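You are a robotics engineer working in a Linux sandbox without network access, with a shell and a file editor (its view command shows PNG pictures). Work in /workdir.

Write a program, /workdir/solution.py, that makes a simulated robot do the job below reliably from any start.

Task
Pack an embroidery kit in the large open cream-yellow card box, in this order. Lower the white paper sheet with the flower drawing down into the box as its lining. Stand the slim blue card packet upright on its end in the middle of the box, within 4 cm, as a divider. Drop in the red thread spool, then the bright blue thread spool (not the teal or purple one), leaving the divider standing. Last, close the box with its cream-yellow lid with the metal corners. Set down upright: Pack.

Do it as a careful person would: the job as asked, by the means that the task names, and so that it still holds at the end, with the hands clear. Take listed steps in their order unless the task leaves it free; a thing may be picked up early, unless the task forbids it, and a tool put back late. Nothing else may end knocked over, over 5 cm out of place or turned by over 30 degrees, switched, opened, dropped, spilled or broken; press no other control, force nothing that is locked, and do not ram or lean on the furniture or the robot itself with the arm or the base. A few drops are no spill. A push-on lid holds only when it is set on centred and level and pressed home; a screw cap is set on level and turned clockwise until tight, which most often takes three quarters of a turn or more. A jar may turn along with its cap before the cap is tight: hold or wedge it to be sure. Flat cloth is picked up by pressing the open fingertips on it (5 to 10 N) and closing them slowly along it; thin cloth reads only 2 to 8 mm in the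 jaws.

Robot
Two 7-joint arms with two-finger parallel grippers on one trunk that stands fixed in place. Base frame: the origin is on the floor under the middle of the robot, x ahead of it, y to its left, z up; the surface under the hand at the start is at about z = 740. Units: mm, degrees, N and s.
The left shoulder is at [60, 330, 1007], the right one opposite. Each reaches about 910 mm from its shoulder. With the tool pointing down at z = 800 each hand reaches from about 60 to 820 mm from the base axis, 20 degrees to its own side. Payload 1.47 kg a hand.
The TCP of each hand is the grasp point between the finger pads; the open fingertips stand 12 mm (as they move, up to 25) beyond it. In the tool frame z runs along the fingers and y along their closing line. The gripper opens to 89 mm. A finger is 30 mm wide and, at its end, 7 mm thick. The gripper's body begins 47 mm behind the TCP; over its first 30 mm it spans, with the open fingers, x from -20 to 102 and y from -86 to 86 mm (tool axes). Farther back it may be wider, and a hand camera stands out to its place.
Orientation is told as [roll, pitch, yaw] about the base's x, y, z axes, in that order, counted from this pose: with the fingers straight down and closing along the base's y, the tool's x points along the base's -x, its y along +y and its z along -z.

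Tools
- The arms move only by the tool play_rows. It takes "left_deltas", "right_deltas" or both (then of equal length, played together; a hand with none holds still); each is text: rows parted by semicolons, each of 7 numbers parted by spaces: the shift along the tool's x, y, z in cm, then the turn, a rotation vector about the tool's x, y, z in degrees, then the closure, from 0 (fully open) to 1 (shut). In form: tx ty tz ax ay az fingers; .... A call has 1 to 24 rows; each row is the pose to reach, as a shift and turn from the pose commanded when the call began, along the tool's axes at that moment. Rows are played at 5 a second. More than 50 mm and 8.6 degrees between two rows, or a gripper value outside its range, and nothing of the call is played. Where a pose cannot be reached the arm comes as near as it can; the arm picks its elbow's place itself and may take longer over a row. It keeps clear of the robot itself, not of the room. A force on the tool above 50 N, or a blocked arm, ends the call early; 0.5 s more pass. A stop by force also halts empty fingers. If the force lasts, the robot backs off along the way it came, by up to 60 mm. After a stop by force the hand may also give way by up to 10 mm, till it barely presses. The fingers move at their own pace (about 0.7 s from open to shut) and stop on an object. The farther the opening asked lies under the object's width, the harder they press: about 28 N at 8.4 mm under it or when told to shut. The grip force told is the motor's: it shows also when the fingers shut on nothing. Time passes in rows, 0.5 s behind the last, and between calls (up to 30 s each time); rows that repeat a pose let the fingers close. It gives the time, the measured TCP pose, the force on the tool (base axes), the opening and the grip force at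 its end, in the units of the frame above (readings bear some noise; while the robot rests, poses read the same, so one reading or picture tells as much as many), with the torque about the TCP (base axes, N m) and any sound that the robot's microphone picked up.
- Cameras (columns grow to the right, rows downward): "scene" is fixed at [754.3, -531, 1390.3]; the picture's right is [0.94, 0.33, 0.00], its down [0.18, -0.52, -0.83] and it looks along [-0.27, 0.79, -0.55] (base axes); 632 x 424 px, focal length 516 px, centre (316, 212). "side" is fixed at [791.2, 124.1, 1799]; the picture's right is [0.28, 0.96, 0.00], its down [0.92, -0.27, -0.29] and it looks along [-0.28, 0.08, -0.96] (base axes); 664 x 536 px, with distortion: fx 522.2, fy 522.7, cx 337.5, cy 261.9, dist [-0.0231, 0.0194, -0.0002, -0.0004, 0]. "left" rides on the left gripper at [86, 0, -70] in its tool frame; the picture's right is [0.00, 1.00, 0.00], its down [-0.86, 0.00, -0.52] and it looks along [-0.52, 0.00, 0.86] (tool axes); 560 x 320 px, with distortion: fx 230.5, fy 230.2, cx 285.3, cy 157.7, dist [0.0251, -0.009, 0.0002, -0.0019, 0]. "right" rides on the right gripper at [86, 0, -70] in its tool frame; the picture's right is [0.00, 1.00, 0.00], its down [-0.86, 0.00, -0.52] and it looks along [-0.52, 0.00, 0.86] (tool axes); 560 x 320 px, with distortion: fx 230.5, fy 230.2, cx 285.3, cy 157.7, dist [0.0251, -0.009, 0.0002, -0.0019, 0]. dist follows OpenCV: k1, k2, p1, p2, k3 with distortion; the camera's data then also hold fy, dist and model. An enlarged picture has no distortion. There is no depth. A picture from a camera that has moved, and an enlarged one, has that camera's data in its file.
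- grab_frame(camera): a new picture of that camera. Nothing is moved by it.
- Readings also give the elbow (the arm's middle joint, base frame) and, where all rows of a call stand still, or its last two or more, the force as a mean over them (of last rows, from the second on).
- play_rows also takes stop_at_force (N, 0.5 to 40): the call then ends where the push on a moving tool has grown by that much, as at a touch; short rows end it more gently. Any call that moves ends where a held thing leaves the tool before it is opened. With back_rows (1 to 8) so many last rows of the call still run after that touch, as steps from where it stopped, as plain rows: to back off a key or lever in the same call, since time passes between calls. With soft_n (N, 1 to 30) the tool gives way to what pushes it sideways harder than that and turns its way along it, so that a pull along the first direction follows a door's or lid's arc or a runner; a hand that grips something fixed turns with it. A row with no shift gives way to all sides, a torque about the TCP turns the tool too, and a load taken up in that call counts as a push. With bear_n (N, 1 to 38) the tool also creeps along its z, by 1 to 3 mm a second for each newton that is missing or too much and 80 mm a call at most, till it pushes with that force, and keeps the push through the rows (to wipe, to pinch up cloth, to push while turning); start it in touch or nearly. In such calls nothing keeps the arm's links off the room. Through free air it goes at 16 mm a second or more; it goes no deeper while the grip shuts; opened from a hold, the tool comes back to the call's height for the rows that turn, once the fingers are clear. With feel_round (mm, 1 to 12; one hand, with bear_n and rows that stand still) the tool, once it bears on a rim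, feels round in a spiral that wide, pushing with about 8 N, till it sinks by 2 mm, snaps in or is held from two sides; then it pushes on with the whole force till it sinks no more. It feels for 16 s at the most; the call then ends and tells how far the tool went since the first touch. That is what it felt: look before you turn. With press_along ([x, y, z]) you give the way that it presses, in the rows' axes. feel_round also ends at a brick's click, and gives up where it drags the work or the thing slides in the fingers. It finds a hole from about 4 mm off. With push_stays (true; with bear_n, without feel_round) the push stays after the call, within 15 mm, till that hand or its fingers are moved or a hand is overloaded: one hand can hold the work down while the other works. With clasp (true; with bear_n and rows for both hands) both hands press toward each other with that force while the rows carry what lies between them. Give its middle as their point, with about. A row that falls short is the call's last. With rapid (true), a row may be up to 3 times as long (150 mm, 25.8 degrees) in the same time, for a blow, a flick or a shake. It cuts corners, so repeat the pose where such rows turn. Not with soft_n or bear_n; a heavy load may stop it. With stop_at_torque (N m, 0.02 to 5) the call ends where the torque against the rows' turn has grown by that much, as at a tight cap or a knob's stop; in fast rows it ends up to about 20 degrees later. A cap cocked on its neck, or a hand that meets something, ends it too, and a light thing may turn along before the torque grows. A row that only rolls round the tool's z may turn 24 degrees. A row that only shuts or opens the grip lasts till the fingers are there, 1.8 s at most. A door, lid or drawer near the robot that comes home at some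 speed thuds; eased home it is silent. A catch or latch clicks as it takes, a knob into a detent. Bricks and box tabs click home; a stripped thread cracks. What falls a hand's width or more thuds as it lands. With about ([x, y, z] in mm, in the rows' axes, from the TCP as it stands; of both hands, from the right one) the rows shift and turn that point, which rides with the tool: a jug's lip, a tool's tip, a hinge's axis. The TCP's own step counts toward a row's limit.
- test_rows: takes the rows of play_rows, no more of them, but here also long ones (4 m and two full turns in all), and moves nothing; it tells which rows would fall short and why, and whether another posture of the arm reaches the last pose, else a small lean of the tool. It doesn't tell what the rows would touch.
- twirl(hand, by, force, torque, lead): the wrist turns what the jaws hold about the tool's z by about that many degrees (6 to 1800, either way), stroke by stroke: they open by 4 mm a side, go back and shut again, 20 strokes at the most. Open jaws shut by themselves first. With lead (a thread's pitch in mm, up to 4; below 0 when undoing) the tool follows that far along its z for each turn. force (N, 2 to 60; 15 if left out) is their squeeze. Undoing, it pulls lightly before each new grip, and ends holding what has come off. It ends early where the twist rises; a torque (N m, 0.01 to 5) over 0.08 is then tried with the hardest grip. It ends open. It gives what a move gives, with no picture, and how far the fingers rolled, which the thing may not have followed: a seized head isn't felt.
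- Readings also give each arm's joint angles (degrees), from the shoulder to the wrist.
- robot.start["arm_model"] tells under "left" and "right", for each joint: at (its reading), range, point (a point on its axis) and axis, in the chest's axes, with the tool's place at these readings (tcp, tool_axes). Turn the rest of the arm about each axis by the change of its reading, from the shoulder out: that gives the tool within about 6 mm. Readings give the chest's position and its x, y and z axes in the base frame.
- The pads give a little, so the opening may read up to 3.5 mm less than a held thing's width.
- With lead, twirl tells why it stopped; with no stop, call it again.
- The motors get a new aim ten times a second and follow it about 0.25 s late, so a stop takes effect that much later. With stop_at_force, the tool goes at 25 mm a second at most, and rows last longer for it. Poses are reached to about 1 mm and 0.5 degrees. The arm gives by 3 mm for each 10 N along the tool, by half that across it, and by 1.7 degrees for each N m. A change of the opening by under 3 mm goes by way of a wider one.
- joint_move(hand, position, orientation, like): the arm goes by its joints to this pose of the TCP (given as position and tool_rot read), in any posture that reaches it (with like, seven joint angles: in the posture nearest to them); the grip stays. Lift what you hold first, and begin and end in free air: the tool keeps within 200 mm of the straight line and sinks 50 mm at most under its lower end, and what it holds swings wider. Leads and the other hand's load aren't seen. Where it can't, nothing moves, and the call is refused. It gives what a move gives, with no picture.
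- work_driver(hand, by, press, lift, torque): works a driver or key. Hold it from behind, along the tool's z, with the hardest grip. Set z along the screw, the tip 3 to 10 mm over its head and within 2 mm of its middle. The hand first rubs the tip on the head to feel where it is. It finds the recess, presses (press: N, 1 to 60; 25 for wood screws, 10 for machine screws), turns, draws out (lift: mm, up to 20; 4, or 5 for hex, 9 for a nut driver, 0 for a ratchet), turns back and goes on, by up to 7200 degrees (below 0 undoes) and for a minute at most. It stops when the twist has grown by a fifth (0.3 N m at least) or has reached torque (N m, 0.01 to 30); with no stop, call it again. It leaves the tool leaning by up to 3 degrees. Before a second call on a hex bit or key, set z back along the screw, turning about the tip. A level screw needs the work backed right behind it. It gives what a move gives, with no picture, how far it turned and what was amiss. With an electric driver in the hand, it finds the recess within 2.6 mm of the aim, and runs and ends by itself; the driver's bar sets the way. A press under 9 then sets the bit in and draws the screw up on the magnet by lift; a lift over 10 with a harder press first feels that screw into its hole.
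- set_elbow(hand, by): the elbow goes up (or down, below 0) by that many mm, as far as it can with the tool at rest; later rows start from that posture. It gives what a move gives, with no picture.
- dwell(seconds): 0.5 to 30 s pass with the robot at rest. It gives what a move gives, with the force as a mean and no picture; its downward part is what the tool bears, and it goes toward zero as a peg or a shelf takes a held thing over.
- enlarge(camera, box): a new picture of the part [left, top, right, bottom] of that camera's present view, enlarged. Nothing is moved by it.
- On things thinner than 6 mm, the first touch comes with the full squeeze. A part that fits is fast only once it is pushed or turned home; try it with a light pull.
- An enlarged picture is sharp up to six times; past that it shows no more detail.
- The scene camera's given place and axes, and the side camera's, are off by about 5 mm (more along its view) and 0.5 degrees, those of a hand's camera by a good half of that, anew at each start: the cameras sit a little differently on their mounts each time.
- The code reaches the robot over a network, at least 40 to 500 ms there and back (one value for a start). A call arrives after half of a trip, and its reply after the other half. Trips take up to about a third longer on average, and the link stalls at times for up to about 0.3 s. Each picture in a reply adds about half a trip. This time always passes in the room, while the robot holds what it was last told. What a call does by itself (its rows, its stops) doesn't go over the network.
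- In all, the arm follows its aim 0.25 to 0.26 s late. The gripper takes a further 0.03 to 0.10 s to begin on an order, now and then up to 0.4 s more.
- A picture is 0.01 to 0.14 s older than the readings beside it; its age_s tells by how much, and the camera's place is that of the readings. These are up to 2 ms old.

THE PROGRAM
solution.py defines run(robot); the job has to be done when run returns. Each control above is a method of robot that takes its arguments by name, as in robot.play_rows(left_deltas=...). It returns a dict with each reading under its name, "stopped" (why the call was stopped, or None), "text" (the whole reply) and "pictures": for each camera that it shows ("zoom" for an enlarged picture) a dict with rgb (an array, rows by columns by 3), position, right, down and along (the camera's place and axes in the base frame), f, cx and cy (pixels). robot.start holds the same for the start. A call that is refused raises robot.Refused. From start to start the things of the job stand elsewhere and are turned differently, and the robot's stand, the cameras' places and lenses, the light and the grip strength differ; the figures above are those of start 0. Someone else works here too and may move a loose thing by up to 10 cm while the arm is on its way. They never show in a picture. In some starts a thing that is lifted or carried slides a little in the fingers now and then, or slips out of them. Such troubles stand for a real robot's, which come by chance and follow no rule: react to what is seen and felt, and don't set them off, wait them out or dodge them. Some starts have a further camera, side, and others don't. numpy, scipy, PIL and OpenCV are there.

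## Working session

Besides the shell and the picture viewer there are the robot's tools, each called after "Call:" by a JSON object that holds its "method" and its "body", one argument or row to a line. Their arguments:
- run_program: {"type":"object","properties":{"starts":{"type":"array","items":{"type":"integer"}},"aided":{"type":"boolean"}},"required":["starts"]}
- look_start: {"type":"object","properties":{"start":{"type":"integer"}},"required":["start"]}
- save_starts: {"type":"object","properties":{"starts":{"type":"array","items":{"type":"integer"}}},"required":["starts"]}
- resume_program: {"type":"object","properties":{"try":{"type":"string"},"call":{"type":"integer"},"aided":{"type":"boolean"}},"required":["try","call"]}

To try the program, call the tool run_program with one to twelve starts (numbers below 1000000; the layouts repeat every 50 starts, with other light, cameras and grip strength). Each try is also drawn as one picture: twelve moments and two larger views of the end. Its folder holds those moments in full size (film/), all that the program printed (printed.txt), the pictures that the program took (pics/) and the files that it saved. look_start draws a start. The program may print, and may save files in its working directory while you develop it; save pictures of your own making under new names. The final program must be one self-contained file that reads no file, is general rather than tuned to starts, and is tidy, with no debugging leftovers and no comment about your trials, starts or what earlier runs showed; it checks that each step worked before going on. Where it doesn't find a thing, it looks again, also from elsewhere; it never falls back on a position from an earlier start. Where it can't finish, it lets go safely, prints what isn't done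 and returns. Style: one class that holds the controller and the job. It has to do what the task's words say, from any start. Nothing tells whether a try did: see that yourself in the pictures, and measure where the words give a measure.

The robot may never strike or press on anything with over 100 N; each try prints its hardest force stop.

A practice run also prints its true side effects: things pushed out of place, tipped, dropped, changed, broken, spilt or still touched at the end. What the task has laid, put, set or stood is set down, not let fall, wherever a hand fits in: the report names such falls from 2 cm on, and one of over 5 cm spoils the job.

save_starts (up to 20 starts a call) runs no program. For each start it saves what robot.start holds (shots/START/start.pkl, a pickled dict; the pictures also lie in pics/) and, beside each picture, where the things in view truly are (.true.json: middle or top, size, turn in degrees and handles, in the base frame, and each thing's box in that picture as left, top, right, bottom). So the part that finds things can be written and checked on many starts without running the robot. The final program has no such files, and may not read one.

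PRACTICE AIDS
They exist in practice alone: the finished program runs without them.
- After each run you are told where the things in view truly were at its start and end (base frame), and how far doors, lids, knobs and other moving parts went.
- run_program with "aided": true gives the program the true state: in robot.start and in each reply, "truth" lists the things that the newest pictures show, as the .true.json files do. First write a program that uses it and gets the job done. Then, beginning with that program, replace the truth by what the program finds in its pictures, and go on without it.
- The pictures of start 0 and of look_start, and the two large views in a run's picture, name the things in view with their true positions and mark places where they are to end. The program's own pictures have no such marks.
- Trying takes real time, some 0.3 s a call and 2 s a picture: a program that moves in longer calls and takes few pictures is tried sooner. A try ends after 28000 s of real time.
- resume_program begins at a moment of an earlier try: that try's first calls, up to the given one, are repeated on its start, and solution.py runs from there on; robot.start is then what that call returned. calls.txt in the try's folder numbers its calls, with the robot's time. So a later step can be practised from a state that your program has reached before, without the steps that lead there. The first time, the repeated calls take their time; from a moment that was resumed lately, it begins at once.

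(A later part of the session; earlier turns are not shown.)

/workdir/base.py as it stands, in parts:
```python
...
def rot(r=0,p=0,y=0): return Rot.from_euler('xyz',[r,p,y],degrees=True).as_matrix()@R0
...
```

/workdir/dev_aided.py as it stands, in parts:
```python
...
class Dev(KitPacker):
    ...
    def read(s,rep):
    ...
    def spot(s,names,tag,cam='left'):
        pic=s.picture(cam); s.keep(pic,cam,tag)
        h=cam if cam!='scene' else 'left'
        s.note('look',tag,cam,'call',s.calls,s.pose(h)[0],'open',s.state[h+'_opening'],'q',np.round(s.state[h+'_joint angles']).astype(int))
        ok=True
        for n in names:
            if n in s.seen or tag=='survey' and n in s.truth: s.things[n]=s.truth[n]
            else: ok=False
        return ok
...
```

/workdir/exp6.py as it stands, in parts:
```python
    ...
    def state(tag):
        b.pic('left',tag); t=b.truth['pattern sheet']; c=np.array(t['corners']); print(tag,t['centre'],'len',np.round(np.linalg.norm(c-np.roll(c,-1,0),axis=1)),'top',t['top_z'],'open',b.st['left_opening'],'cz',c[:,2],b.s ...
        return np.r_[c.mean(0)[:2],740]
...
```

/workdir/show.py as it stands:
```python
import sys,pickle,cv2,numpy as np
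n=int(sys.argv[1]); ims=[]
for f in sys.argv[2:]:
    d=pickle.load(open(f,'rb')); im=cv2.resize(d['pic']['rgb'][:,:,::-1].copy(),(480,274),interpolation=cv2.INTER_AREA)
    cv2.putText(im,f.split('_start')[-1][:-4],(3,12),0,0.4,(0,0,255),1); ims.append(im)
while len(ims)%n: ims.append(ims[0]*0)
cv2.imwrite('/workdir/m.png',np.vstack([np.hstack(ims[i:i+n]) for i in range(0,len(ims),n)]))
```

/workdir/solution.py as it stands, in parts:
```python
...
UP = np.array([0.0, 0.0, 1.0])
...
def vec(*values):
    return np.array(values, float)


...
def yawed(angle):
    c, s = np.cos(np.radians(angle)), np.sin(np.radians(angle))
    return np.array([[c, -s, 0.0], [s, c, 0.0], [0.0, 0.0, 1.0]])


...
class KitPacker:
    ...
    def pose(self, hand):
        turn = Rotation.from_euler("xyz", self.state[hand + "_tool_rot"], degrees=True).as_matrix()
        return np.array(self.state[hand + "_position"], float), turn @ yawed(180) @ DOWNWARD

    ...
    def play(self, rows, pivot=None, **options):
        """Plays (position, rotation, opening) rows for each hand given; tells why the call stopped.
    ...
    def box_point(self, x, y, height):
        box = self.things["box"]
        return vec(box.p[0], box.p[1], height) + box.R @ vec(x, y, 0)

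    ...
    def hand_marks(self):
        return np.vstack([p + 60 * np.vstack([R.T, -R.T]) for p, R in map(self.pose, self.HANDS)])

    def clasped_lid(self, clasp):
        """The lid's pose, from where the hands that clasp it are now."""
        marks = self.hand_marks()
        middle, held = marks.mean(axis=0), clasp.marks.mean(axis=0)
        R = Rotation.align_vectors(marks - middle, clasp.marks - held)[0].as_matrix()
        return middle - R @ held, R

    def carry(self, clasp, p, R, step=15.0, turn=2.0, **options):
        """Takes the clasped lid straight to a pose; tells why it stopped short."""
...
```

```bash
cd /workdir && python3 show.py 4 $(for s in 1 2 3 5 10 14 23 33; do ls runs/012_start$s/v06*.pkl runs/012_start$s/v07*.pkl; done) && for s in 1 2 3 5 10 14 18 23 33 39; do echo -n "$s: "; grep -E "TRUE sheet" runs/012_start$s/log.txt | awk '$1>30 && $1<62' | tail -3 | sed 's/TRUE sheet//' | tr -s ' ' | tr '\n' '|'; echo; done
```

```text
1:  49.9 [713. 128. 751.] 71.3 tilt 115.0| 52.3 [721.8 127.2 744. ] 23.1 tilt 92.0| 55.5 [713.2 136. 740. ] 29.2 tilt 34.0|
2:  49.3 [752.8 60.2 815. ] -2.3 tilt 63.0| 51.4 [750.8 60. 786. ] -2.0 tilt 63.0| 54.9 [755.5 56. 740. ] 76.1 tilt 18.0|
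3:  41.8 [702.2 172.5 805. ] 84.5 tilt 65.0| 43.8 [701.2 171.8 774. ] 84.5 tilt 65.0| 47.0 [708.5 176. 744. ] 80.6 tilt 7.0|
5:  45.0 [763.8 143. 806. ] 3.7 tilt 65.0| 47.2 [762.8 144.2 774. ] 4.5 tilt 65.0| 50.4 [774.2 124.2 744. ] 11.0 tilt 21.0|
10:  43.1 [773.5 194.5 799. ] 0.0 tilt 71.0| 45.2 [770.8 191.5 765. ] 0.0 tilt 71.0| 48.5 [768.2 198.8 740. ] 18.6 tilt 15.0|
14:  43.5 [731.8 138.5 802. ] 1.6 tilt 69.0| 45.3 [730.5 136.5 775. ] 1.6 tilt 69.0| 48.4 [718.8 148.5 740. ] 85.4 tilt 17.0|
18:  43.9 [700. 146.8 793. ] -1.7 tilt 71.0| 45.9 [695.5 147.5 761. ] -2.2 tilt 71.0| 49.0 [694.2 158. 744. ] 1.9 tilt 10.0|
23:  45.4 [626.2 213.2 745. ] 21.5 tilt 113.0| 47.3 [625. 202.5 744. ] 4.1 tilt 104.0| 51.3 [632.8 191. 744. ] 88.1 tilt 6.0|
33:  44.2 [692.5 136.2 780. ] 85.5 tilt 83.0| 46.1 [692. 137. 751.] 85.0 tilt 84.0| 49.2 [689.5 136.5 744. ] 81.8 tilt 13.0|
39:  41.7 [686.5 146.5 788. ] 73.1 tilt 79.0| 43.8 [685.8 146.2 758. ] 72.3 tilt 78.0| 47.0 [668. 156. 744.] 73.0 tilt 8.0|
```

View /workdir/m.png

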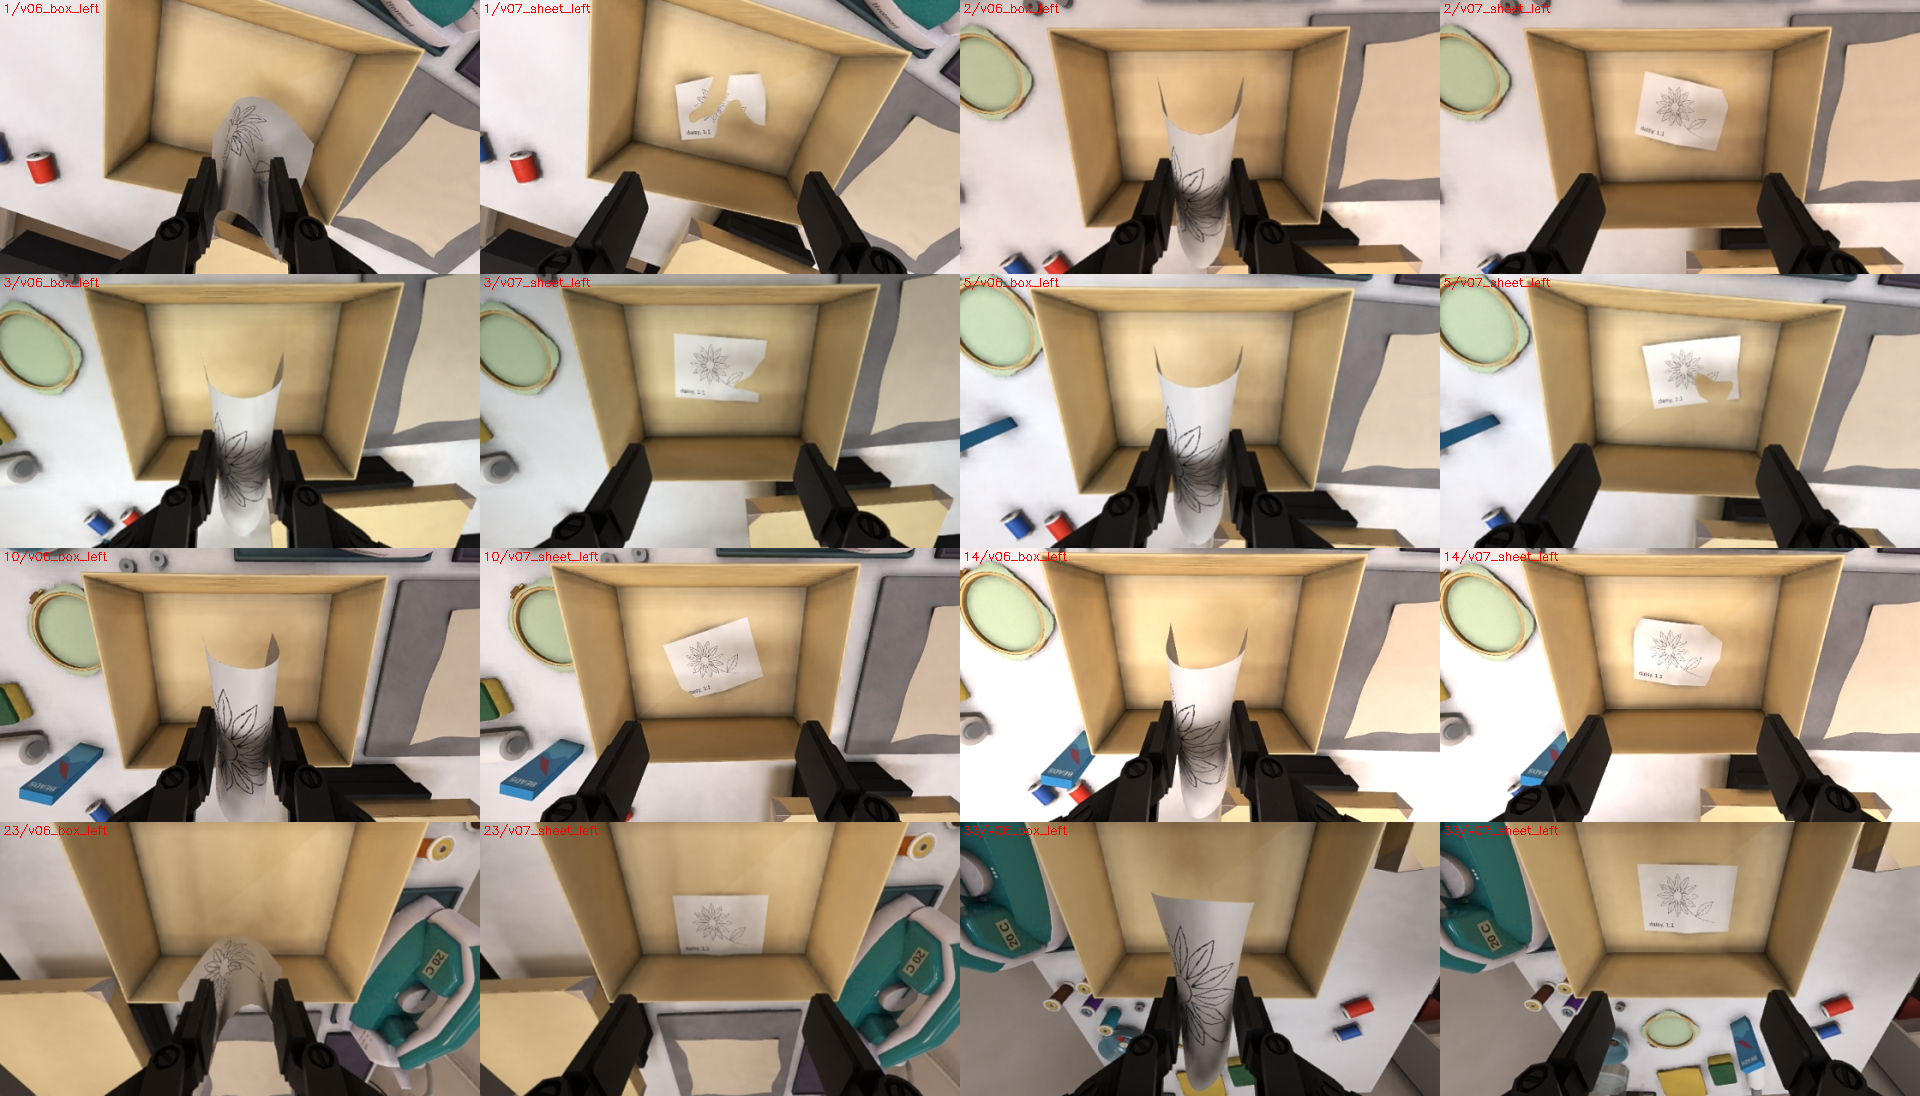

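```bash
cd /workdir && cat > t6.py <<'EOF'
import glob,pickle,numpy as np,sys
from base import rot
for d in sorted(glob.glob('runs/01[12]_*')):
    out=[]
    fs=sorted(glob.glob(d+'/v*.pkl'))
    for i,f in enumerate(fs):
        if 'held' in f and 'sheet' not in f:
            r=[]
            for g in fs[i:i+2]:
                v=pickle.load(open(g,'rb')); st=v['state']; p=np.array(st['left_position']); R=rot(*st['left_tool_rot'])
                n=min(('packet','red spool','blue spool'),key=lambda n:np.linalg.norm(v['truth'][n]['p']-p))
                r.append((v['truth'][n]['p']-p)@R)
            out.append('%s %s'%(n[:3],np.round(r[1]-r[0]).astype(int)))
    print(d[5:],*out)
EOF
python3 t6.py; grep -E "carry|TRUE lid|stop" runs/012_start18/log.txt | tail -8 | cut -c1-220; sed -n 95,102p runs/012_start5/calls.txt; sed -n 11,18p runs/012_start7/calls.txt
```

```text
011_start0 pac [-67 -81 149] pac [0 1 0] red [0 0 1] blu [-2  0  5]
011_start20 pac [0 0 0] red [1 1 0] blu [1 0 4]
011_start38 pac [ 0 -1  1] red [0 0 0] blu [0 1 0]
011_start9 pac [1 0 0] red [-1 -1  4] blu [0 0 4]
012_start1 pac [0 1 0] red [-1  0  0] blu [0 0 0]
012_start10 pac [ 1 -1  0] red [0 0 0] blu [0 0 0]
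012_start14 pac [1 1 0] red [0 0 0] blu [0 0 0]
012_start18 pac [2 0 6] red [0 0 0] blu [ 0 -1  0]
012_start2 pac [-2 -1  4] red [-1  1  1] blu [1 0 0]
012_start23 pac [0 0 2] red [-2  0  1] blu [0 0 1]
012_start3 pac [-1  0  5] red [-1 -1  2] blu [1 0 1]
012_start30
012_start33 pac [ 0 -1  1] red [0 0 0] blu [0 0 0]
012_start39 pac [ 1 -1  1] red [-1 -1  1] blu [-1  1  1]
012_start5 pac [0 0 1] red [ 1 -1  0] blu [0 0 0]
012_start7 pac [0 0 1] red [0 0 0] blu [0 0 0]
 222.9    TRUE lid [704. 159. 870.] -87.0 tilt 0
 222.9 carry [704.  160.2 854.2] [0.1 0.2 1.7] 16.4 [0.2 0.  0.3] 279.6 None
 224.1    TRUE lid [704. 160. 867.] -87.0 tilt 1
 224.1 carry [704.1 160.5 851.3] [0.1 0.5 0.3] 17.0 [-0.2  0.1 -1.5] 279.6 None
 226.9    TRUE lid [704. 159. 851.] -87.0 tilt 0
 226.9 carry [704.5 159.6 835.3] [1.  0.  2.5] 16.0 [0.9 0.2 3.3] 279.6 None
 228.4   stop stopped in row 3 (left hand): the force on the tool changed by as much as was asked; the c [668.2 298.  861.9] [0.3 0.8 0. ] open 60.3
 228.4 carry [703.7 160.  833. ] [0.2 0.6 2. ] 0.4 [0.8 0.9 1.2] 280.2 stopped in row 3 (left hand): the force on the tool changed by as much as was asked; the commanded pose now lies on the row's line, as far along as t
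95 209.8 s play_rows
96 210.1 s grab_frame
97 210.4 s grab_frame
98 212.9 s play_rows
99 215.6 s play_rows
100 218.4 s play_rows
101 219.8 s play_rows
11 20.7 s grab_frame
12 22.3 s play_rows
13 23.9 s play_rows
14 25.4 s play_rows
15 26.4 s play_rows
16 29.0 s play_rows
17 31.7 s play_rows
18 34.0 s play_rows
```

```bash
cd /workdir && for d in runs/01[12]_*; do echo -n "$d: "; awk '/TRUE lid/{gsub(/[\[\]]/," "); z=$6} /carry/{gsub(/[\[\]]/," "); if(z>0) printf "%.0f ", z-$5-16}' $d/log.txt; echo; done
cat > dev_x1.py <<'EOF'
def run(robot):
    d=Dev(robot)
    d.gap={h:d.CLASP_GAP for h in d.HANDS}
    d.spot(['lid','box'],'x','side')
    lid=d.things['lid']; clasp=Record(marks=(d.hand_marks()-(lid.p-UP*16))@lid.R,yaw=0)
    p,R=d.clasped_lid(clasp)
    d.play({hand: [(*d.pose(hand), d.CLASP_GAP)] * 3 for hand in d.HANDS}, bear_n=d.SQUEEZE, clasp=True)
    r=d.carry(clasp, vec(p[0], p[1], d.RIM + 30), R, step=10)
    for k in range(3):
        for T in (d.box_point(0,0,894),vec(p[0],p[1],894)):
            r=r or d.carry(clasp,T,yawed(0)); d.spot(['lid'],'x','side')
    print(r); print(open('log.txt').read()[-1500:])
EOF
cat src/*.py dev_aided.py dev_x1.py > solution.py
```

```text
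runs/011_start0: 1 0 -0 0 -1 -0 -0 -0 -1 -1 -0 -1 -0 1 
runs/011_start20: -1 -1 -1 -1 -1 -1 -2 -2 -2 -2 -2 -2 -1 -1 
runs/011_start38: -0 -1 -1 -2 -1 -1 -2 -1 -1 -1 -1 -2 -1 2 
runs/011_start9: 0 0 -1 -0 -1 -1 -2 -1 0 -0 0 0 0 1 2 
runs/012_start1: -0 0 -1 -1 -12 
runs/012_start10: -1 -1 -1 -1 -2 -1 -1 -1 -2 -0 2 
runs/012_start14: -1 -0 -0 -1 -1 -1 -1 -0 -1 0 
runs/012_start18: 0 -0 -0 0 1 1 0 0 0 -0 -0 -0 2 
runs/012_start2: -1 -1 -1 -2 -1 -1 -1 -1 1 -0 1 
runs/012_start23: -0 -0 -0 0 0 -0 -0 -0 -0 0 -0 -0 
runs/012_start3: 0 0 -0 0 -0 0 0 -0 -0 1 1 
runs/012_start30: 
runs/012_start33: 0 0 1 1 -0 -0 -1 -0 -0 -1 2 -1 0 
runs/012_start39: 0 0 -0 -1 -0 0 0 0 2 -0 0 
runs/012_start5: 0 0 0 -26 
runs/012_start7: -1 -1 -1 -1 -1 -2 -1 -2 -1 -1 -0 
```

Call:
{"method": "resume_program", "body": {
  "try": "012_start5",
  "call": 97,
  "aided": true
}}

```text
start 5: the program crashed; ended at 207 s after 1 calls; force stops 0; side effects: cream box lid is still touched; picture: runs/013_start5/film.png
truly, at the start (base frame, mm): pattern sheet middle [480.0, 250.0, 740.0]; cream storage box middle [755.0, 142.0, 802.0], turned -176.0 degrees; bead pack middle [660.0, 473.0, 795.0], turned 117.0 degrees; cream storage box top [755.0, 142.0, 744.0], turned -176.0 degrees; thread spool middle [450.0, 400.0, 755.0], turned -105.0 degrees; thread spool middle [450.0, 480.0, 755.0], turned -105.0 degrees; cream storage box lid middle [430.0, -50.0, 835.0], turned 0.0 degrees; archive box lid middle [430.0, -50.0, 806.0], turned 0.0 degrees; archive box middle [430.0, -50.0, 778.0], turned 0.0 degrees
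truly, at the end (base frame, mm): pattern sheet middle [740.0, 139.0, 744.0]; cream storage box middle [755.0, 142.0, 802.0], turned -176.0 degrees; bead pack middle [749.0, 140.0, 799.0], turned 0.0 degrees; cream storage box top [755.0, 142.0, 744.0], turned -176.0 degrees; thread spool middle [721.0, 243.0, 759.0], turned -1.0 degrees; thread spool middle [720.0, 45.0, 759.0], turned 180.0 degrees; cream storage box lid middle [432.0, -49.0, 836.0], turned 0.0 degrees; archive box lid middle [430.0, -50.0, 806.0], turned 0.0 degrees; archive box middle [430.0, -50.0, 778.0], turned 0.0 degrees; wool pressing mat middle [740.0, -270.0, 746.0], turned -90.0 degrees; linen square middle [743.0, -273.0, 753.0]
truly, parts that move: teal iron dial turns from 0 (shut) to 270 (open) degrees: 0 at the start, 0 to 0 on the way, 0 at the end
Traceback (most recent call last):
  File "solution.py", line 693, in run
    d.spot(['lid','box'],'x','side')
    ~~~~~~^^^^^^^^^^^^^^^^^^^^^^^^^^
  File "solution.py", line 676, in spot
    s.note('look',tag,cam,'call',s.calls,s.pose(h)[0],'open',s.state[h+'_opening'],'q',np.round(s.state[h+'_joint angles']).astype(int))
                                         ~~~~~~^^^
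  File "solution.py", line 89, in pose
    turn = Rotation.from_euler("xyz", self.state[hand + "_tool_rot"], degrees=True).as_matrix()
                                      ~~~~~~~~~~^^^^^^^^^^^^^^^^^^^^
KeyError: 'side_tool_rot'
```

```bash
cd /workdir && sed -i "s/h=cam if cam!='scene' else 'left'/h=cam if cam in s.HANDS else 'left'/" dev_aided.py && cat src/*.py dev_aided.py dev_x1.py > solution.py
```

```text
(no output)
```

Call:
{"method": "resume_program", "body": {
  "try": "012_start5",
  "call": 97,
  "aided": true
}}

```text
start 5: the program ran to its end; ended at 219 s after 11 calls; force stops 0; side effects: cream box lid is still touched; picture: runs/014_start5/film.png
truly, at the start (base frame, mm): pattern sheet middle [480.0, 250.0, 740.0]; cream storage box middle [755.0, 142.0, 802.0], turned -176.0 degrees; bead pack middle [660.0, 473.0, 795.0], turned 117.0 degrees; cream storage box top [755.0, 142.0, 744.0], turned -176.0 degrees; thread spool middle [450.0, 400.0, 755.0], turned -105.0 degrees; thread spool middle [450.0, 480.0, 755.0], turned -105.0 degrees; cream storage box lid middle [430.0, -50.0, 835.0], turned 0.0 degrees; archive box lid middle [430.0, -50.0, 806.0], turned 0.0 degrees; archive box middle [430.0, -50.0, 778.0], turned 0.0 degrees
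truly, at the end (base frame, mm): pattern sheet middle [740.0, 139.0, 744.0]; cream storage box middle [755.0, 142.0, 802.0], turned -176.0 degrees; bead pack middle [749.0, 140.0, 799.0], turned 0.0 degrees; cream storage box top [755.0, 142.0, 744.0], turned -176.0 degrees; thread spool middle [722.0, 243.0, 759.0], turned -1.0 degrees; cream storage box lid middle [671.0, 93.0, 893.0], turned 0.0 degrees; archive box lid middle [430.0, -50.0, 806.0], turned 0.0 degrees; archive box middle [430.0, -50.0, 778.0], turned 0.0 degrees; linen square middle [743.0, -273.0, 753.0]; wool pressing mat middle [740.0, -270.0, 746.0], turned -90.0 degrees; embroidery hoop middle [823.0, 452.0, 744.0], turned 40.0 degrees; bobbin middle [915.0, 350.0, 746.0], turned -90.0 degrees; bobbin middle [925.0, 305.0, 746.0], turned -90.0 degrees; thread spool middle [970.0, 250.0, 768.0], turned -90.0 degrees; thread spool middle [975.0, 360.0, 768.0], turned -90.0 degrees; sponge middle [700.0, 610.0, 756.0]
the lid is not held
acket [749. 140. 799.] 0.0 tilt 0
 206.9    TRUE lid [432. -49. 836.] 0.0 tilt 0
 206.9    TRUE red spool [721. 243. 759.] -89.0 tilt 90
 206.9    TRUE blue spool [720.  45. 759.] -270.0 tilt 90
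 206.9 look x side call 1 [400.8 127.  846.7] open 65.2 q [  70  -12  -47  153   45   25 -108]
 211.1    TRUE lid [432. -50. 909.] 0.0 tilt 0
 211.1 carry [432.  -49.6 893.1] [-0.  -0.6 -0.9] 14.7 [ 0.2 -0.3 -0.7] 352.2 None
 213.8    TRUE lid [556.  24. 909.] 0.0 tilt 0
 213.8 carry [556.8  24.6 894.2] [0.6 0.5 0.7] 14.5 [-1.3  0.  -1.2] 352.5 None
 216.7    TRUE lid [671.  93. 892.] 0.0 tilt 7
 216.7   stop stopped in row 10 (right hand): the held thing left the tool; the commanded pose is now th [639.4 270.5 921.3] [-1.3  1.8 -1.2] open 63.7
 216.7 carry [671.2  94.2 893.4] [-9.4 -3.8 -0.6] 1.9 [-1.1 -0.1 -1.9] 353.2 stopped in row 10 (right hand): the held thing left the tool; the commanded pose is now the measured one
 216.7 look x side call 6 [639.4 270.5 921.3] open 63.7 q [  34   30  -47   97   55   73 -123]
 216.7 look x side call 7 [639.4 270.5 921.3] open 63.7 q [  34   30  -47   97   55   73 -123]
 216.7 look x side call 8 [639.4 270.5 921.3] open 63.7 q [  34   30  -47   97   55   73 -123]
 216.7 look x side call 9 [639.4 270.5 921.3] open 63.7 q [  34   30  -47   97   55   73 -123]
 216.7 look x side call 10 [639.4 270.5 921.3] open 63.7 q [  34   30  -47   97   55   73 -123]
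 216.7 look x side call 11 [639.4 270.5 921.3] open 63.7 q [  34   30  -47   97   55   73 -123]
```

```bash
cd /workdir && cat > dev_x1.py <<'EOF'
def run(robot):
    d=Dev(robot)
    d.gap={h:d.CLASP_GAP for h in d.HANDS}
    d.spot(['lid','box'],'x','side')
    lid=d.things['lid']; clasp=Record(marks=(d.hand_marks()-(lid.p-UP*16))@lid.R,yaw=0)
    p,R=d.clasped_lid(clasp)
    d.play({hand: [(*d.pose(hand), d.CLASP_GAP)] * 3 for hand in d.HANDS}, bear_n=d.SQUEEZE, clasp=True)
    T=vec(p[0], p[1], d.RIM + 30)
    r=d.carry(clasp, T, R, step=10)
    for k in range(8):
        r=r or d.carry(clasp,T+vec(10*(k%2),0,0),R,step=1.1)
        print(d.state['t'],d.truth['lid'].p,d.truth['lid'].tilt,[(d.state[h+'_ft_force'],d.state[h+'_moment'],d.state[h+'_opening'],d.state[h+'_gripper_force']) for h in d.HANDS],r)
        if r: break
EOF
cat src/*.py dev_aided.py dev_x1.py > solution.py
```

```text
(no output)
```

Call:
{"method": "resume_program", "body": {
  "try": "012_start5",
  "call": 97,
  "aided": true
}}

```text
start 5: the program ran to its end; ended at 231 s after 11 calls; force stops 0; side effects: cream box lid is still touched; picture: runs/015_start5/film.png
truly, at the start (base frame, mm): pattern sheet middle [480.0, 250.0, 740.0]; cream storage box middle [755.0, 142.0, 802.0], turned -176.0 degrees; bead pack middle [660.0, 473.0, 795.0], turned 117.0 degrees; cream storage box top [755.0, 142.0, 744.0], turned -176.0 degrees; thread spool middle [450.0, 400.0, 755.0], turned -105.0 degrees; thread spool middle [450.0, 480.0, 755.0], turned -105.0 degrees; cream storage box lid middle [430.0, -50.0, 835.0], turned 0.0 degrees; archive box lid middle [430.0, -50.0, 806.0], turned 0.0 degrees; archive box middle [430.0, -50.0, 778.0], turned 0.0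 degrees
truly, at the end (base frame, mm): pattern sheet middle [740.0, 139.0, 744.0]; cream storage box middle [755.0, 142.0, 802.0], turned -176.0 degrees; bead pack middle [749.0, 140.0, 799.0], turned 0.0 degrees; cream storage box top [755.0, 142.0, 744.0], turned -176.0 degrees; thread spool middle [721.0, 243.0, 759.0], turned -1.0 degrees; thread spool middle [720.0, 45.0, 759.0], turned 180.0 degrees; cream storage box lid middle [442.0, -49.0, 910.0], turned 0.0 degrees; archive box lid middle [430.0, -50.0, 806.0], turned 0.0 degrees; archive box middle [430.0, -50.0, 778.0], turned 0.0 degrees; linen square middle [743.0, -273.0, 753.0]; wool pressing mat middle [740.0, -270.0, 746.0], turned -90.0 degrees
212.0 [432. -49. 910.] 0 [([0.0, 15.5, -0.3], [0.18, 0.03, -0.19], 64.8, 2.5), ([-0.9, -15.7, -0.3], [-0.22, 0.05, 0.24], 65.0, 2.8)] None
214.6 [441. -49. 910.] 0 [([-0.8, 15.8, -1.0], [0.17, -0.01, -0.21], 64.8, 2.6), ([0.1, -16.0, -0.5], [-0.21, 0.05, 0.24], 65.0, 2.7)] None
217.1 [431. -49. 910.] 0 [([-0.1, 15.1, -0.8], [0.22, 0.08, -0.23], 64.8, 2.2), ([-0.3, -14.7, -0.3], [-0.17, 0.0, 0.28], 65.0, 2.6)] None
219.9 [442. -49. 910.] 0 [([-0.4, 16.3, -0.5], [0.21, -0.08, -0.21], 64.2, 1.5), ([-0.6, -15.8, 0.2], [-0.16, 0.1, 0.19], 65.3, 3.5)] None
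222.6 [432. -49. 909.] 0 [([-0.7, 15.8, -0.3], [0.16, -0.02, -0.22], 64.2, 1.9), ([0.8, -16.5, -0.5], [-0.17, 0.09, 0.21], 65.3, 3.1)] None
225.2 [442. -49. 910.] 0 [([0.6, 16.2, -0.4], [0.15, 0.12, -0.19], 65.1, 2.8), ([0.4, -16.3, -0.5], [-0.21, -0.11, 0.23], 64.7, 2.1)] None
227.7 [431. -49. 910.] 0 [([-0.4, 15.2, -1.1], [0.18, 0.03, -0.21], 65.1, 3.2), ([0.4, -16.9, -0.7], [-0.21, 0.0, 0.21], 64.7, 2.6)] None
230.4 [442. -49. 910.] 0 [([-0.4, 15.4, -0.2], [0.22, -0.03, -0.12], 64.5, 1.6), ([-0.2, -16.5, -0.8], [-0.17, 0.08, 0.18], 64.7, 3.0)] None
```

```bash
cd /workdir && cat > dev_x1.py <<'EOF'
def run(robot):
    d=Dev(robot); d.SQUEEZE=28
    d.gap={h:d.CLASP_GAP for h in d.HANDS}
    d.spot(['lid','box'],'x','side')
    lid=d.things['lid']; clasp=Record(marks=(d.hand_marks()-(lid.p-UP*16))@lid.R,yaw=0)
    p,R=d.clasped_lid(clasp)
    d.play({hand: [(*d.pose(hand), d.CLASP_GAP)] * 3 for hand in d.HANDS}, bear_n=d.SQUEEZE, clasp=True)
    T=vec(p[0], p[1], d.RIM + 30); E=d.box_point(0,0,894)
    r=d.carry(clasp, T, R, step=10)
    for k in list(np.linspace(0.3,1,8))+[0.5,0,1]:
        r=r or d.carry(clasp,T+(E-T)*k,R,step=7)
        print(d.state['t'],d.truth['lid'].p,d.truth['lid'].tilt,[(d.state[h+'_ft_force'],d.state[h+'_moment'][2],d.state[h+'_opening']) for h in d.HANDS],r)
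        if r: break
EOF
cat src/*.py dev_aided.py dev_x1.py > solution.py
```

```text
(no output)
```

Call:
{"method": "resume_program", "body": {
  "try": "012_start5",
  "call": 97,
  "aided": true
}}

```text
start 5: the program ran to its end; ended at 260 s after 24 calls; force stops 0; side effects: cream box lid is still touched; picture: runs/016_start5/film.png
truly, at the start (base frame, mm): pattern sheet middle [480.0, 250.0, 740.0]; cream storage box middle [755.0, 142.0, 802.0], turned -176.0 degrees; bead pack middle [660.0, 473.0, 795.0], turned 117.0 degrees; cream storage box top [755.0, 142.0, 744.0], turned -176.0 degrees; thread spool middle [450.0, 400.0, 755.0], turned -105.0 degrees; thread spool middle [450.0, 480.0, 755.0], turned -105.0 degrees; cream storage box lid middle [430.0, -50.0, 835.0], turned 0.0 degrees; archive box lid middle [430.0, -50.0, 806.0], turned 0.0 degrees; archive box middle [430.0, -50.0, 778.0], turned 0.0 degrees
truly, at the end (base frame, mm): pattern sheet middle [740.0, 139.0, 744.0]; cream storage box middle [755.0, 142.0, 802.0], turned -176.0 degrees; bead pack middle [749.0, 140.0, 799.0], turned 0.0 degrees; cream storage box top [755.0, 142.0, 744.0], turned -176.0 degrees; thread spool middle [721.0, 243.0, 759.0], turned -1.0 degrees; thread spool middle [720.0, 45.0, 759.0], turned 180.0 degrees; cream storage box lid middle [761.0, 142.0, 911.0], turned 1.0 degrees; embroidery hoop middle [823.0, 452.0, 744.0], turned 40.0 degrees; bobbin middle [915.0, 350.0, 746.0], turned -90.0 degrees; bobbin middle [925.0, 305.0, 746.0], turned -90.0 degrees; linen square middle [743.0, -273.0, 753.0]; wool pressing mat middle [740.0, -270.0, 746.0], turned -90.0 degrees; thread spool middle [975.0, 360.0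, 768.0], turned -90.0 degrees; thread spool middle [970.0, 250.0, 768.0], turned -90.0 degrees; teal iron dial middle [996.0, 52.0, 830.0], turned to 0.0 degrees (shut 0.0, open 270.0); teal iron middle [996.0, 52.0, 824.0], turned 82.0 degrees
truly, parts that move: teal iron dial turns from 0 (shut) to 270 (open) degrees: 0 at the start, 0 to 0 on the way, 0 at the end
216.0 [529.   9. 910.] 0 [([-0.5, 27.3, -0.8], -0.47, 66.0), ([0.7, -27.0, -0.6], 0.47, 66.2)] None
217.9 [562.  27. 909.] 0 [([-1.2, 27.2, 0.0], -0.68, 66.0), ([-0.2, -25.9, -0.9], 0.55, 66.2)] None
219.9 [595.  47. 910.] 1 [([0.4, 28.4, -0.5], -0.61, 66.0), ([0.8, -27.8, -0.8], 0.59, 66.2)] None
221.8 [628.  65. 910.] 1 [([0.6, 27.9, -1.1], -0.5, 66.0), ([-0.2, -28.1, -0.9], 0.59, 66.6)] None
223.8 [662.  85. 910.] 1 [([1.6, 26.1, -0.3], -0.14, 66.2), ([-0.5, -27.3, 0.1], 0.61, 66.6)] None
225.7 [694. 104. 910.] 1 [([1.9, 27.7, -0.4], -0.03, 66.2), ([-1.0, -26.5, -0.3], 0.47, 66.7)] None
227.7 [728. 123. 911.] 2 [([1.8, 27.8, -0.6], 0.14, 66.2), ([-2.0, -27.2, -0.4], 0.53, 67.3)] None
229.7 [760. 142. 910.] 1 [([1.2, 29.0, -0.9], 0.26, 66.2), ([-1.9, -28.2, -0.1], 0.44, 67.3)] None
237.3 [598.  47. 911.] 2 [([1.8, 29.6, -0.6], 0.11, 66.5), ([-2.6, -28.5, -1.3], 0.27, 67.3)] None
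244.9 [436. -49. 911.] 2 [([2.8, 29.3, -0.8], 0.65, 66.2), ([-1.3, -28.8, -0.9], 0.13, 67.5)] None
260.4 [761. 142. 911.] 2 [([1.8, 29.0, -1.4], 0.24, 66.6), ([-1.1, -28.2, 1.1], 0.25, 67.6)] None
```

```bash
cd /workdir && cat > dev_x1.py <<'EOF'
def run(robot):
    d=Dev(robot); d.SQUEEZE=16
    d.gap={h:d.CLASP_GAP for h in d.HANDS}
    d.spot(['lid','box'],'x','side')
    lid=d.things['lid']; clasp=Record(marks=(d.hand_marks()-(lid.p-UP*16))@lid.R,yaw=0)
    p,R=d.clasped_lid(clasp)
    d.play({hand: [(*d.pose(hand), d.CLASP_GAP)] * 3 for hand in d.HANDS}, bear_n=d.SQUEEZE, clasp=True)
    T=vec(p[0], p[1], d.RIM + 30); E=d.box_point(0,0,894)
    r=d.carry(clasp, T, R, step=10)
    for k in [0.38,0,0.38,0,0.38,0.5,0.58,0.66,0.74,0.82,0.9,1,0.62,0.25,0.62,1]:
        r=r or d.carry(clasp,T+(E-T)*k,R,step=15)
        print(d.state['t'],d.truth['lid'].p,d.truth['lid'].tilt,[(d.state[h+'_ft_force'][:2],d.state[h+'_moment'][2],np.round(d.state[h+'_joint angles']).astype(int).tolist()) for h in d.HANDS],r)
        if r: break
EOF
cat src/*.py dev_aided.py dev_x1.py > solution.py
```

```text
(no output)
```

Call:
{"method": "resume_program", "body": {
  "try": "012_start5",
  "call": 97,
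  "aided": true
}}

```text
start 5: the program ran to its end; ended at 245 s after 19 calls; force stops 0; side effects: cream box lid is still touched; picture: runs/017_start5/film.png
truly, at the start (base frame, mm): pattern sheet middle [480.0, 250.0, 740.0]; cream storage box middle [755.0, 142.0, 802.0], turned -176.0 degrees; bead pack middle [660.0, 473.0, 795.0], turned 117.0 degrees; cream storage box top [755.0, 142.0, 744.0], turned -176.0 degrees; thread spool middle [450.0, 400.0, 755.0], turned -105.0 degrees; thread spool middle [450.0, 480.0, 755.0], turned -105.0 degrees; cream storage box lid middle [430.0, -50.0, 835.0], turned 0.0 degrees; archive box lid middle [430.0, -50.0, 806.0], turned 0.0 degrees; archive box middle [430.0, -50.0, 778.0], turned 0.0 degrees
truly, at the end (base frame, mm): pattern sheet middle [740.0, 139.0, 744.0]; cream storage box middle [755.0, 142.0, 802.0], turned -176.0 degrees; bead pack middle [749.0, 140.0, 799.0], turned 0.0 degrees; cream storage box top [755.0, 142.0, 744.0], turned -176.0 degrees; thread spool middle [721.0, 243.0, 759.0], turned -1.0 degrees; thread spool middle [720.0, 45.0, 759.0], turned 180.0 degrees; cream storage box lid middle [756.0, 143.0, 909.0], turned 0.0 degrees; embroidery hoop middle [823.0, 452.0, 744.0], turned 40.0 degrees; bobbin middle [915.0, 350.0, 746.0], turned -90.0 degrees; bobbin middle [925.0, 305.0, 746.0], turned -90.0 degrees; linen square middle [743.0, -273.0, 753.0]; wool pressing mat middle [740.0, -270.0, 746.0], turned -90.0 degrees; teal iron dial middle [996.0, 52.0, 830.0], turned to 0.0 degrees (shut 0.0, open 270.0); thread spool middle [975.0, 360.0, 768.0], turned -90.0 degrees; thread spool middle [970.0, 250.0, 768.0], turned -90.0 degrees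; teal iron middle [996.0, 52.0, 824.0], turned 82.0 degrees
truly, parts that move: teal iron dial turns from 0 (shut) to 270 (open) degrees: 0 at the start, 0 to 0 on the way, 0 at the end
213.8 [555.  23. 910.] 0 [([-0.3, 14.9], -0.39, [58, 3, -53, 127, 42, 52, -113]), ([-0.7, -14.9], 0.36, [33, 3, -22, 127, 41, 47, -107])] None
216.7 [431. -49. 910.] 0 [([-0.8, 16.5], -0.23, [55, -23, -34, 152, 24, 35, -88]), ([-0.8, -16.0], 0.23, [25, -25, -22, 153, 28, 46, -105])] None
219.4 [555.  23. 910.] 0 [([0.5, 14.2], -0.32, [56, 3, -52, 127, 42, 52, -113]), ([1.0, -14.7], 0.27, [32, 3, -21, 127, 41, 47, -107])] None
222.2 [433. -49. 909.] 0 [([-0.5, 16.0], -0.21, [54, -23, -33, 152, 24, 35, -88]), ([-0.1, -17.0], 0.19, [25, -24, -22, 152, 28, 47, -105])] None
225.0 [556.  23. 909.] 0 [([0.4, 15.9], -0.33, [55, 3, -51, 127, 42, 52, -114]), ([0.5, -15.0], 0.29, [32, 3, -20, 127, 40, 47, -106])] None
226.4 [594.  46. 909.] 0 [([-0.7, 14.6], -0.33, [49, 13, -50, 118, 48, 60, -120]), ([0.3, -14.9], 0.15, [32, 10, -19, 117, 42, 49, -105])] None
227.8 [621.  63. 910.] 0 [([0.8, 15.1], -0.28, [44, 19, -49, 112, 51, 64, -122]), ([0.0, -15.2], 0.31, [31, 16, -18, 110, 43, 51, -104])] None
228.9 [646.  77. 910.] 0 [([0.6, 14.4], -0.25, [38, 24, -48, 105, 53, 68, -123]), ([0.2, -14.9], 0.28, [30, 21, -18, 103, 43, 53, -102])] None
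230.2 [672.  91. 909.] 0 [([0.4, 17.2], -0.34, [33, 30, -46, 98, 55, 72, -124]), ([0.1, -15.7], 0.37, [29, 26, -17, 96, 43, 54, -100])] None
231.6 [699. 107. 910.] 1 [([0.6, 14.9], -0.24, [27, 36, -44, 89, 56, 76, -124]), ([-0.5, -15.0], 0.3, [28, 32, -16, 87, 43, 56, -98])] None
232.8 [723. 123. 909.] 0 [([0.4, 15.6], -0.31, [22, 40, -42, 81, 57, 79, -123]), ([0.6, -15.8], 0.3, [27, 38, -15, 78, 42, 59, -95])] None
234.1 [756. 142. 909.] 1 [([0.8, 16.5], -0.09, [14, 47, -40, 68, 59, 83, -120]), ([0.1, -16.1], 0.41, [25, 47, -14, 62, 41, 64, -90])] None
236.8 [634.  69. 909.] 1 [([0.1, 16.7], -0.29, [37, 20, -44, 109, 49, 64, -121]), ([-0.4, -16.5], 0.28, [27, 18, -14, 108, 43, 50, -103])] None
239.6 [515.  -1. 910.] 1 [([-0.9, 17.1], -0.2, [48, -7, -38, 136, 36, 45, -107]), ([1.1, -17.6], 0.16, [26, -6, -16, 136, 37, 46, -106])] None
242.4 [633.  69. 910.] 1 [([1.0, 16.0], -0.27, [35, 20, -41, 109, 50, 64, -121]), ([0.2, -15.7], 0.28, [26, 18, -13, 108, 41, 50, -101])] None
245.2 [756. 143. 909.] 1 [([0.6, 17.1], -0.14, [12, 46, -35, 69, 55, 81, -119]), ([-0.5, -15.9], 0.36, [23, 47, -10, 62, 38, 63, -89])] None
```

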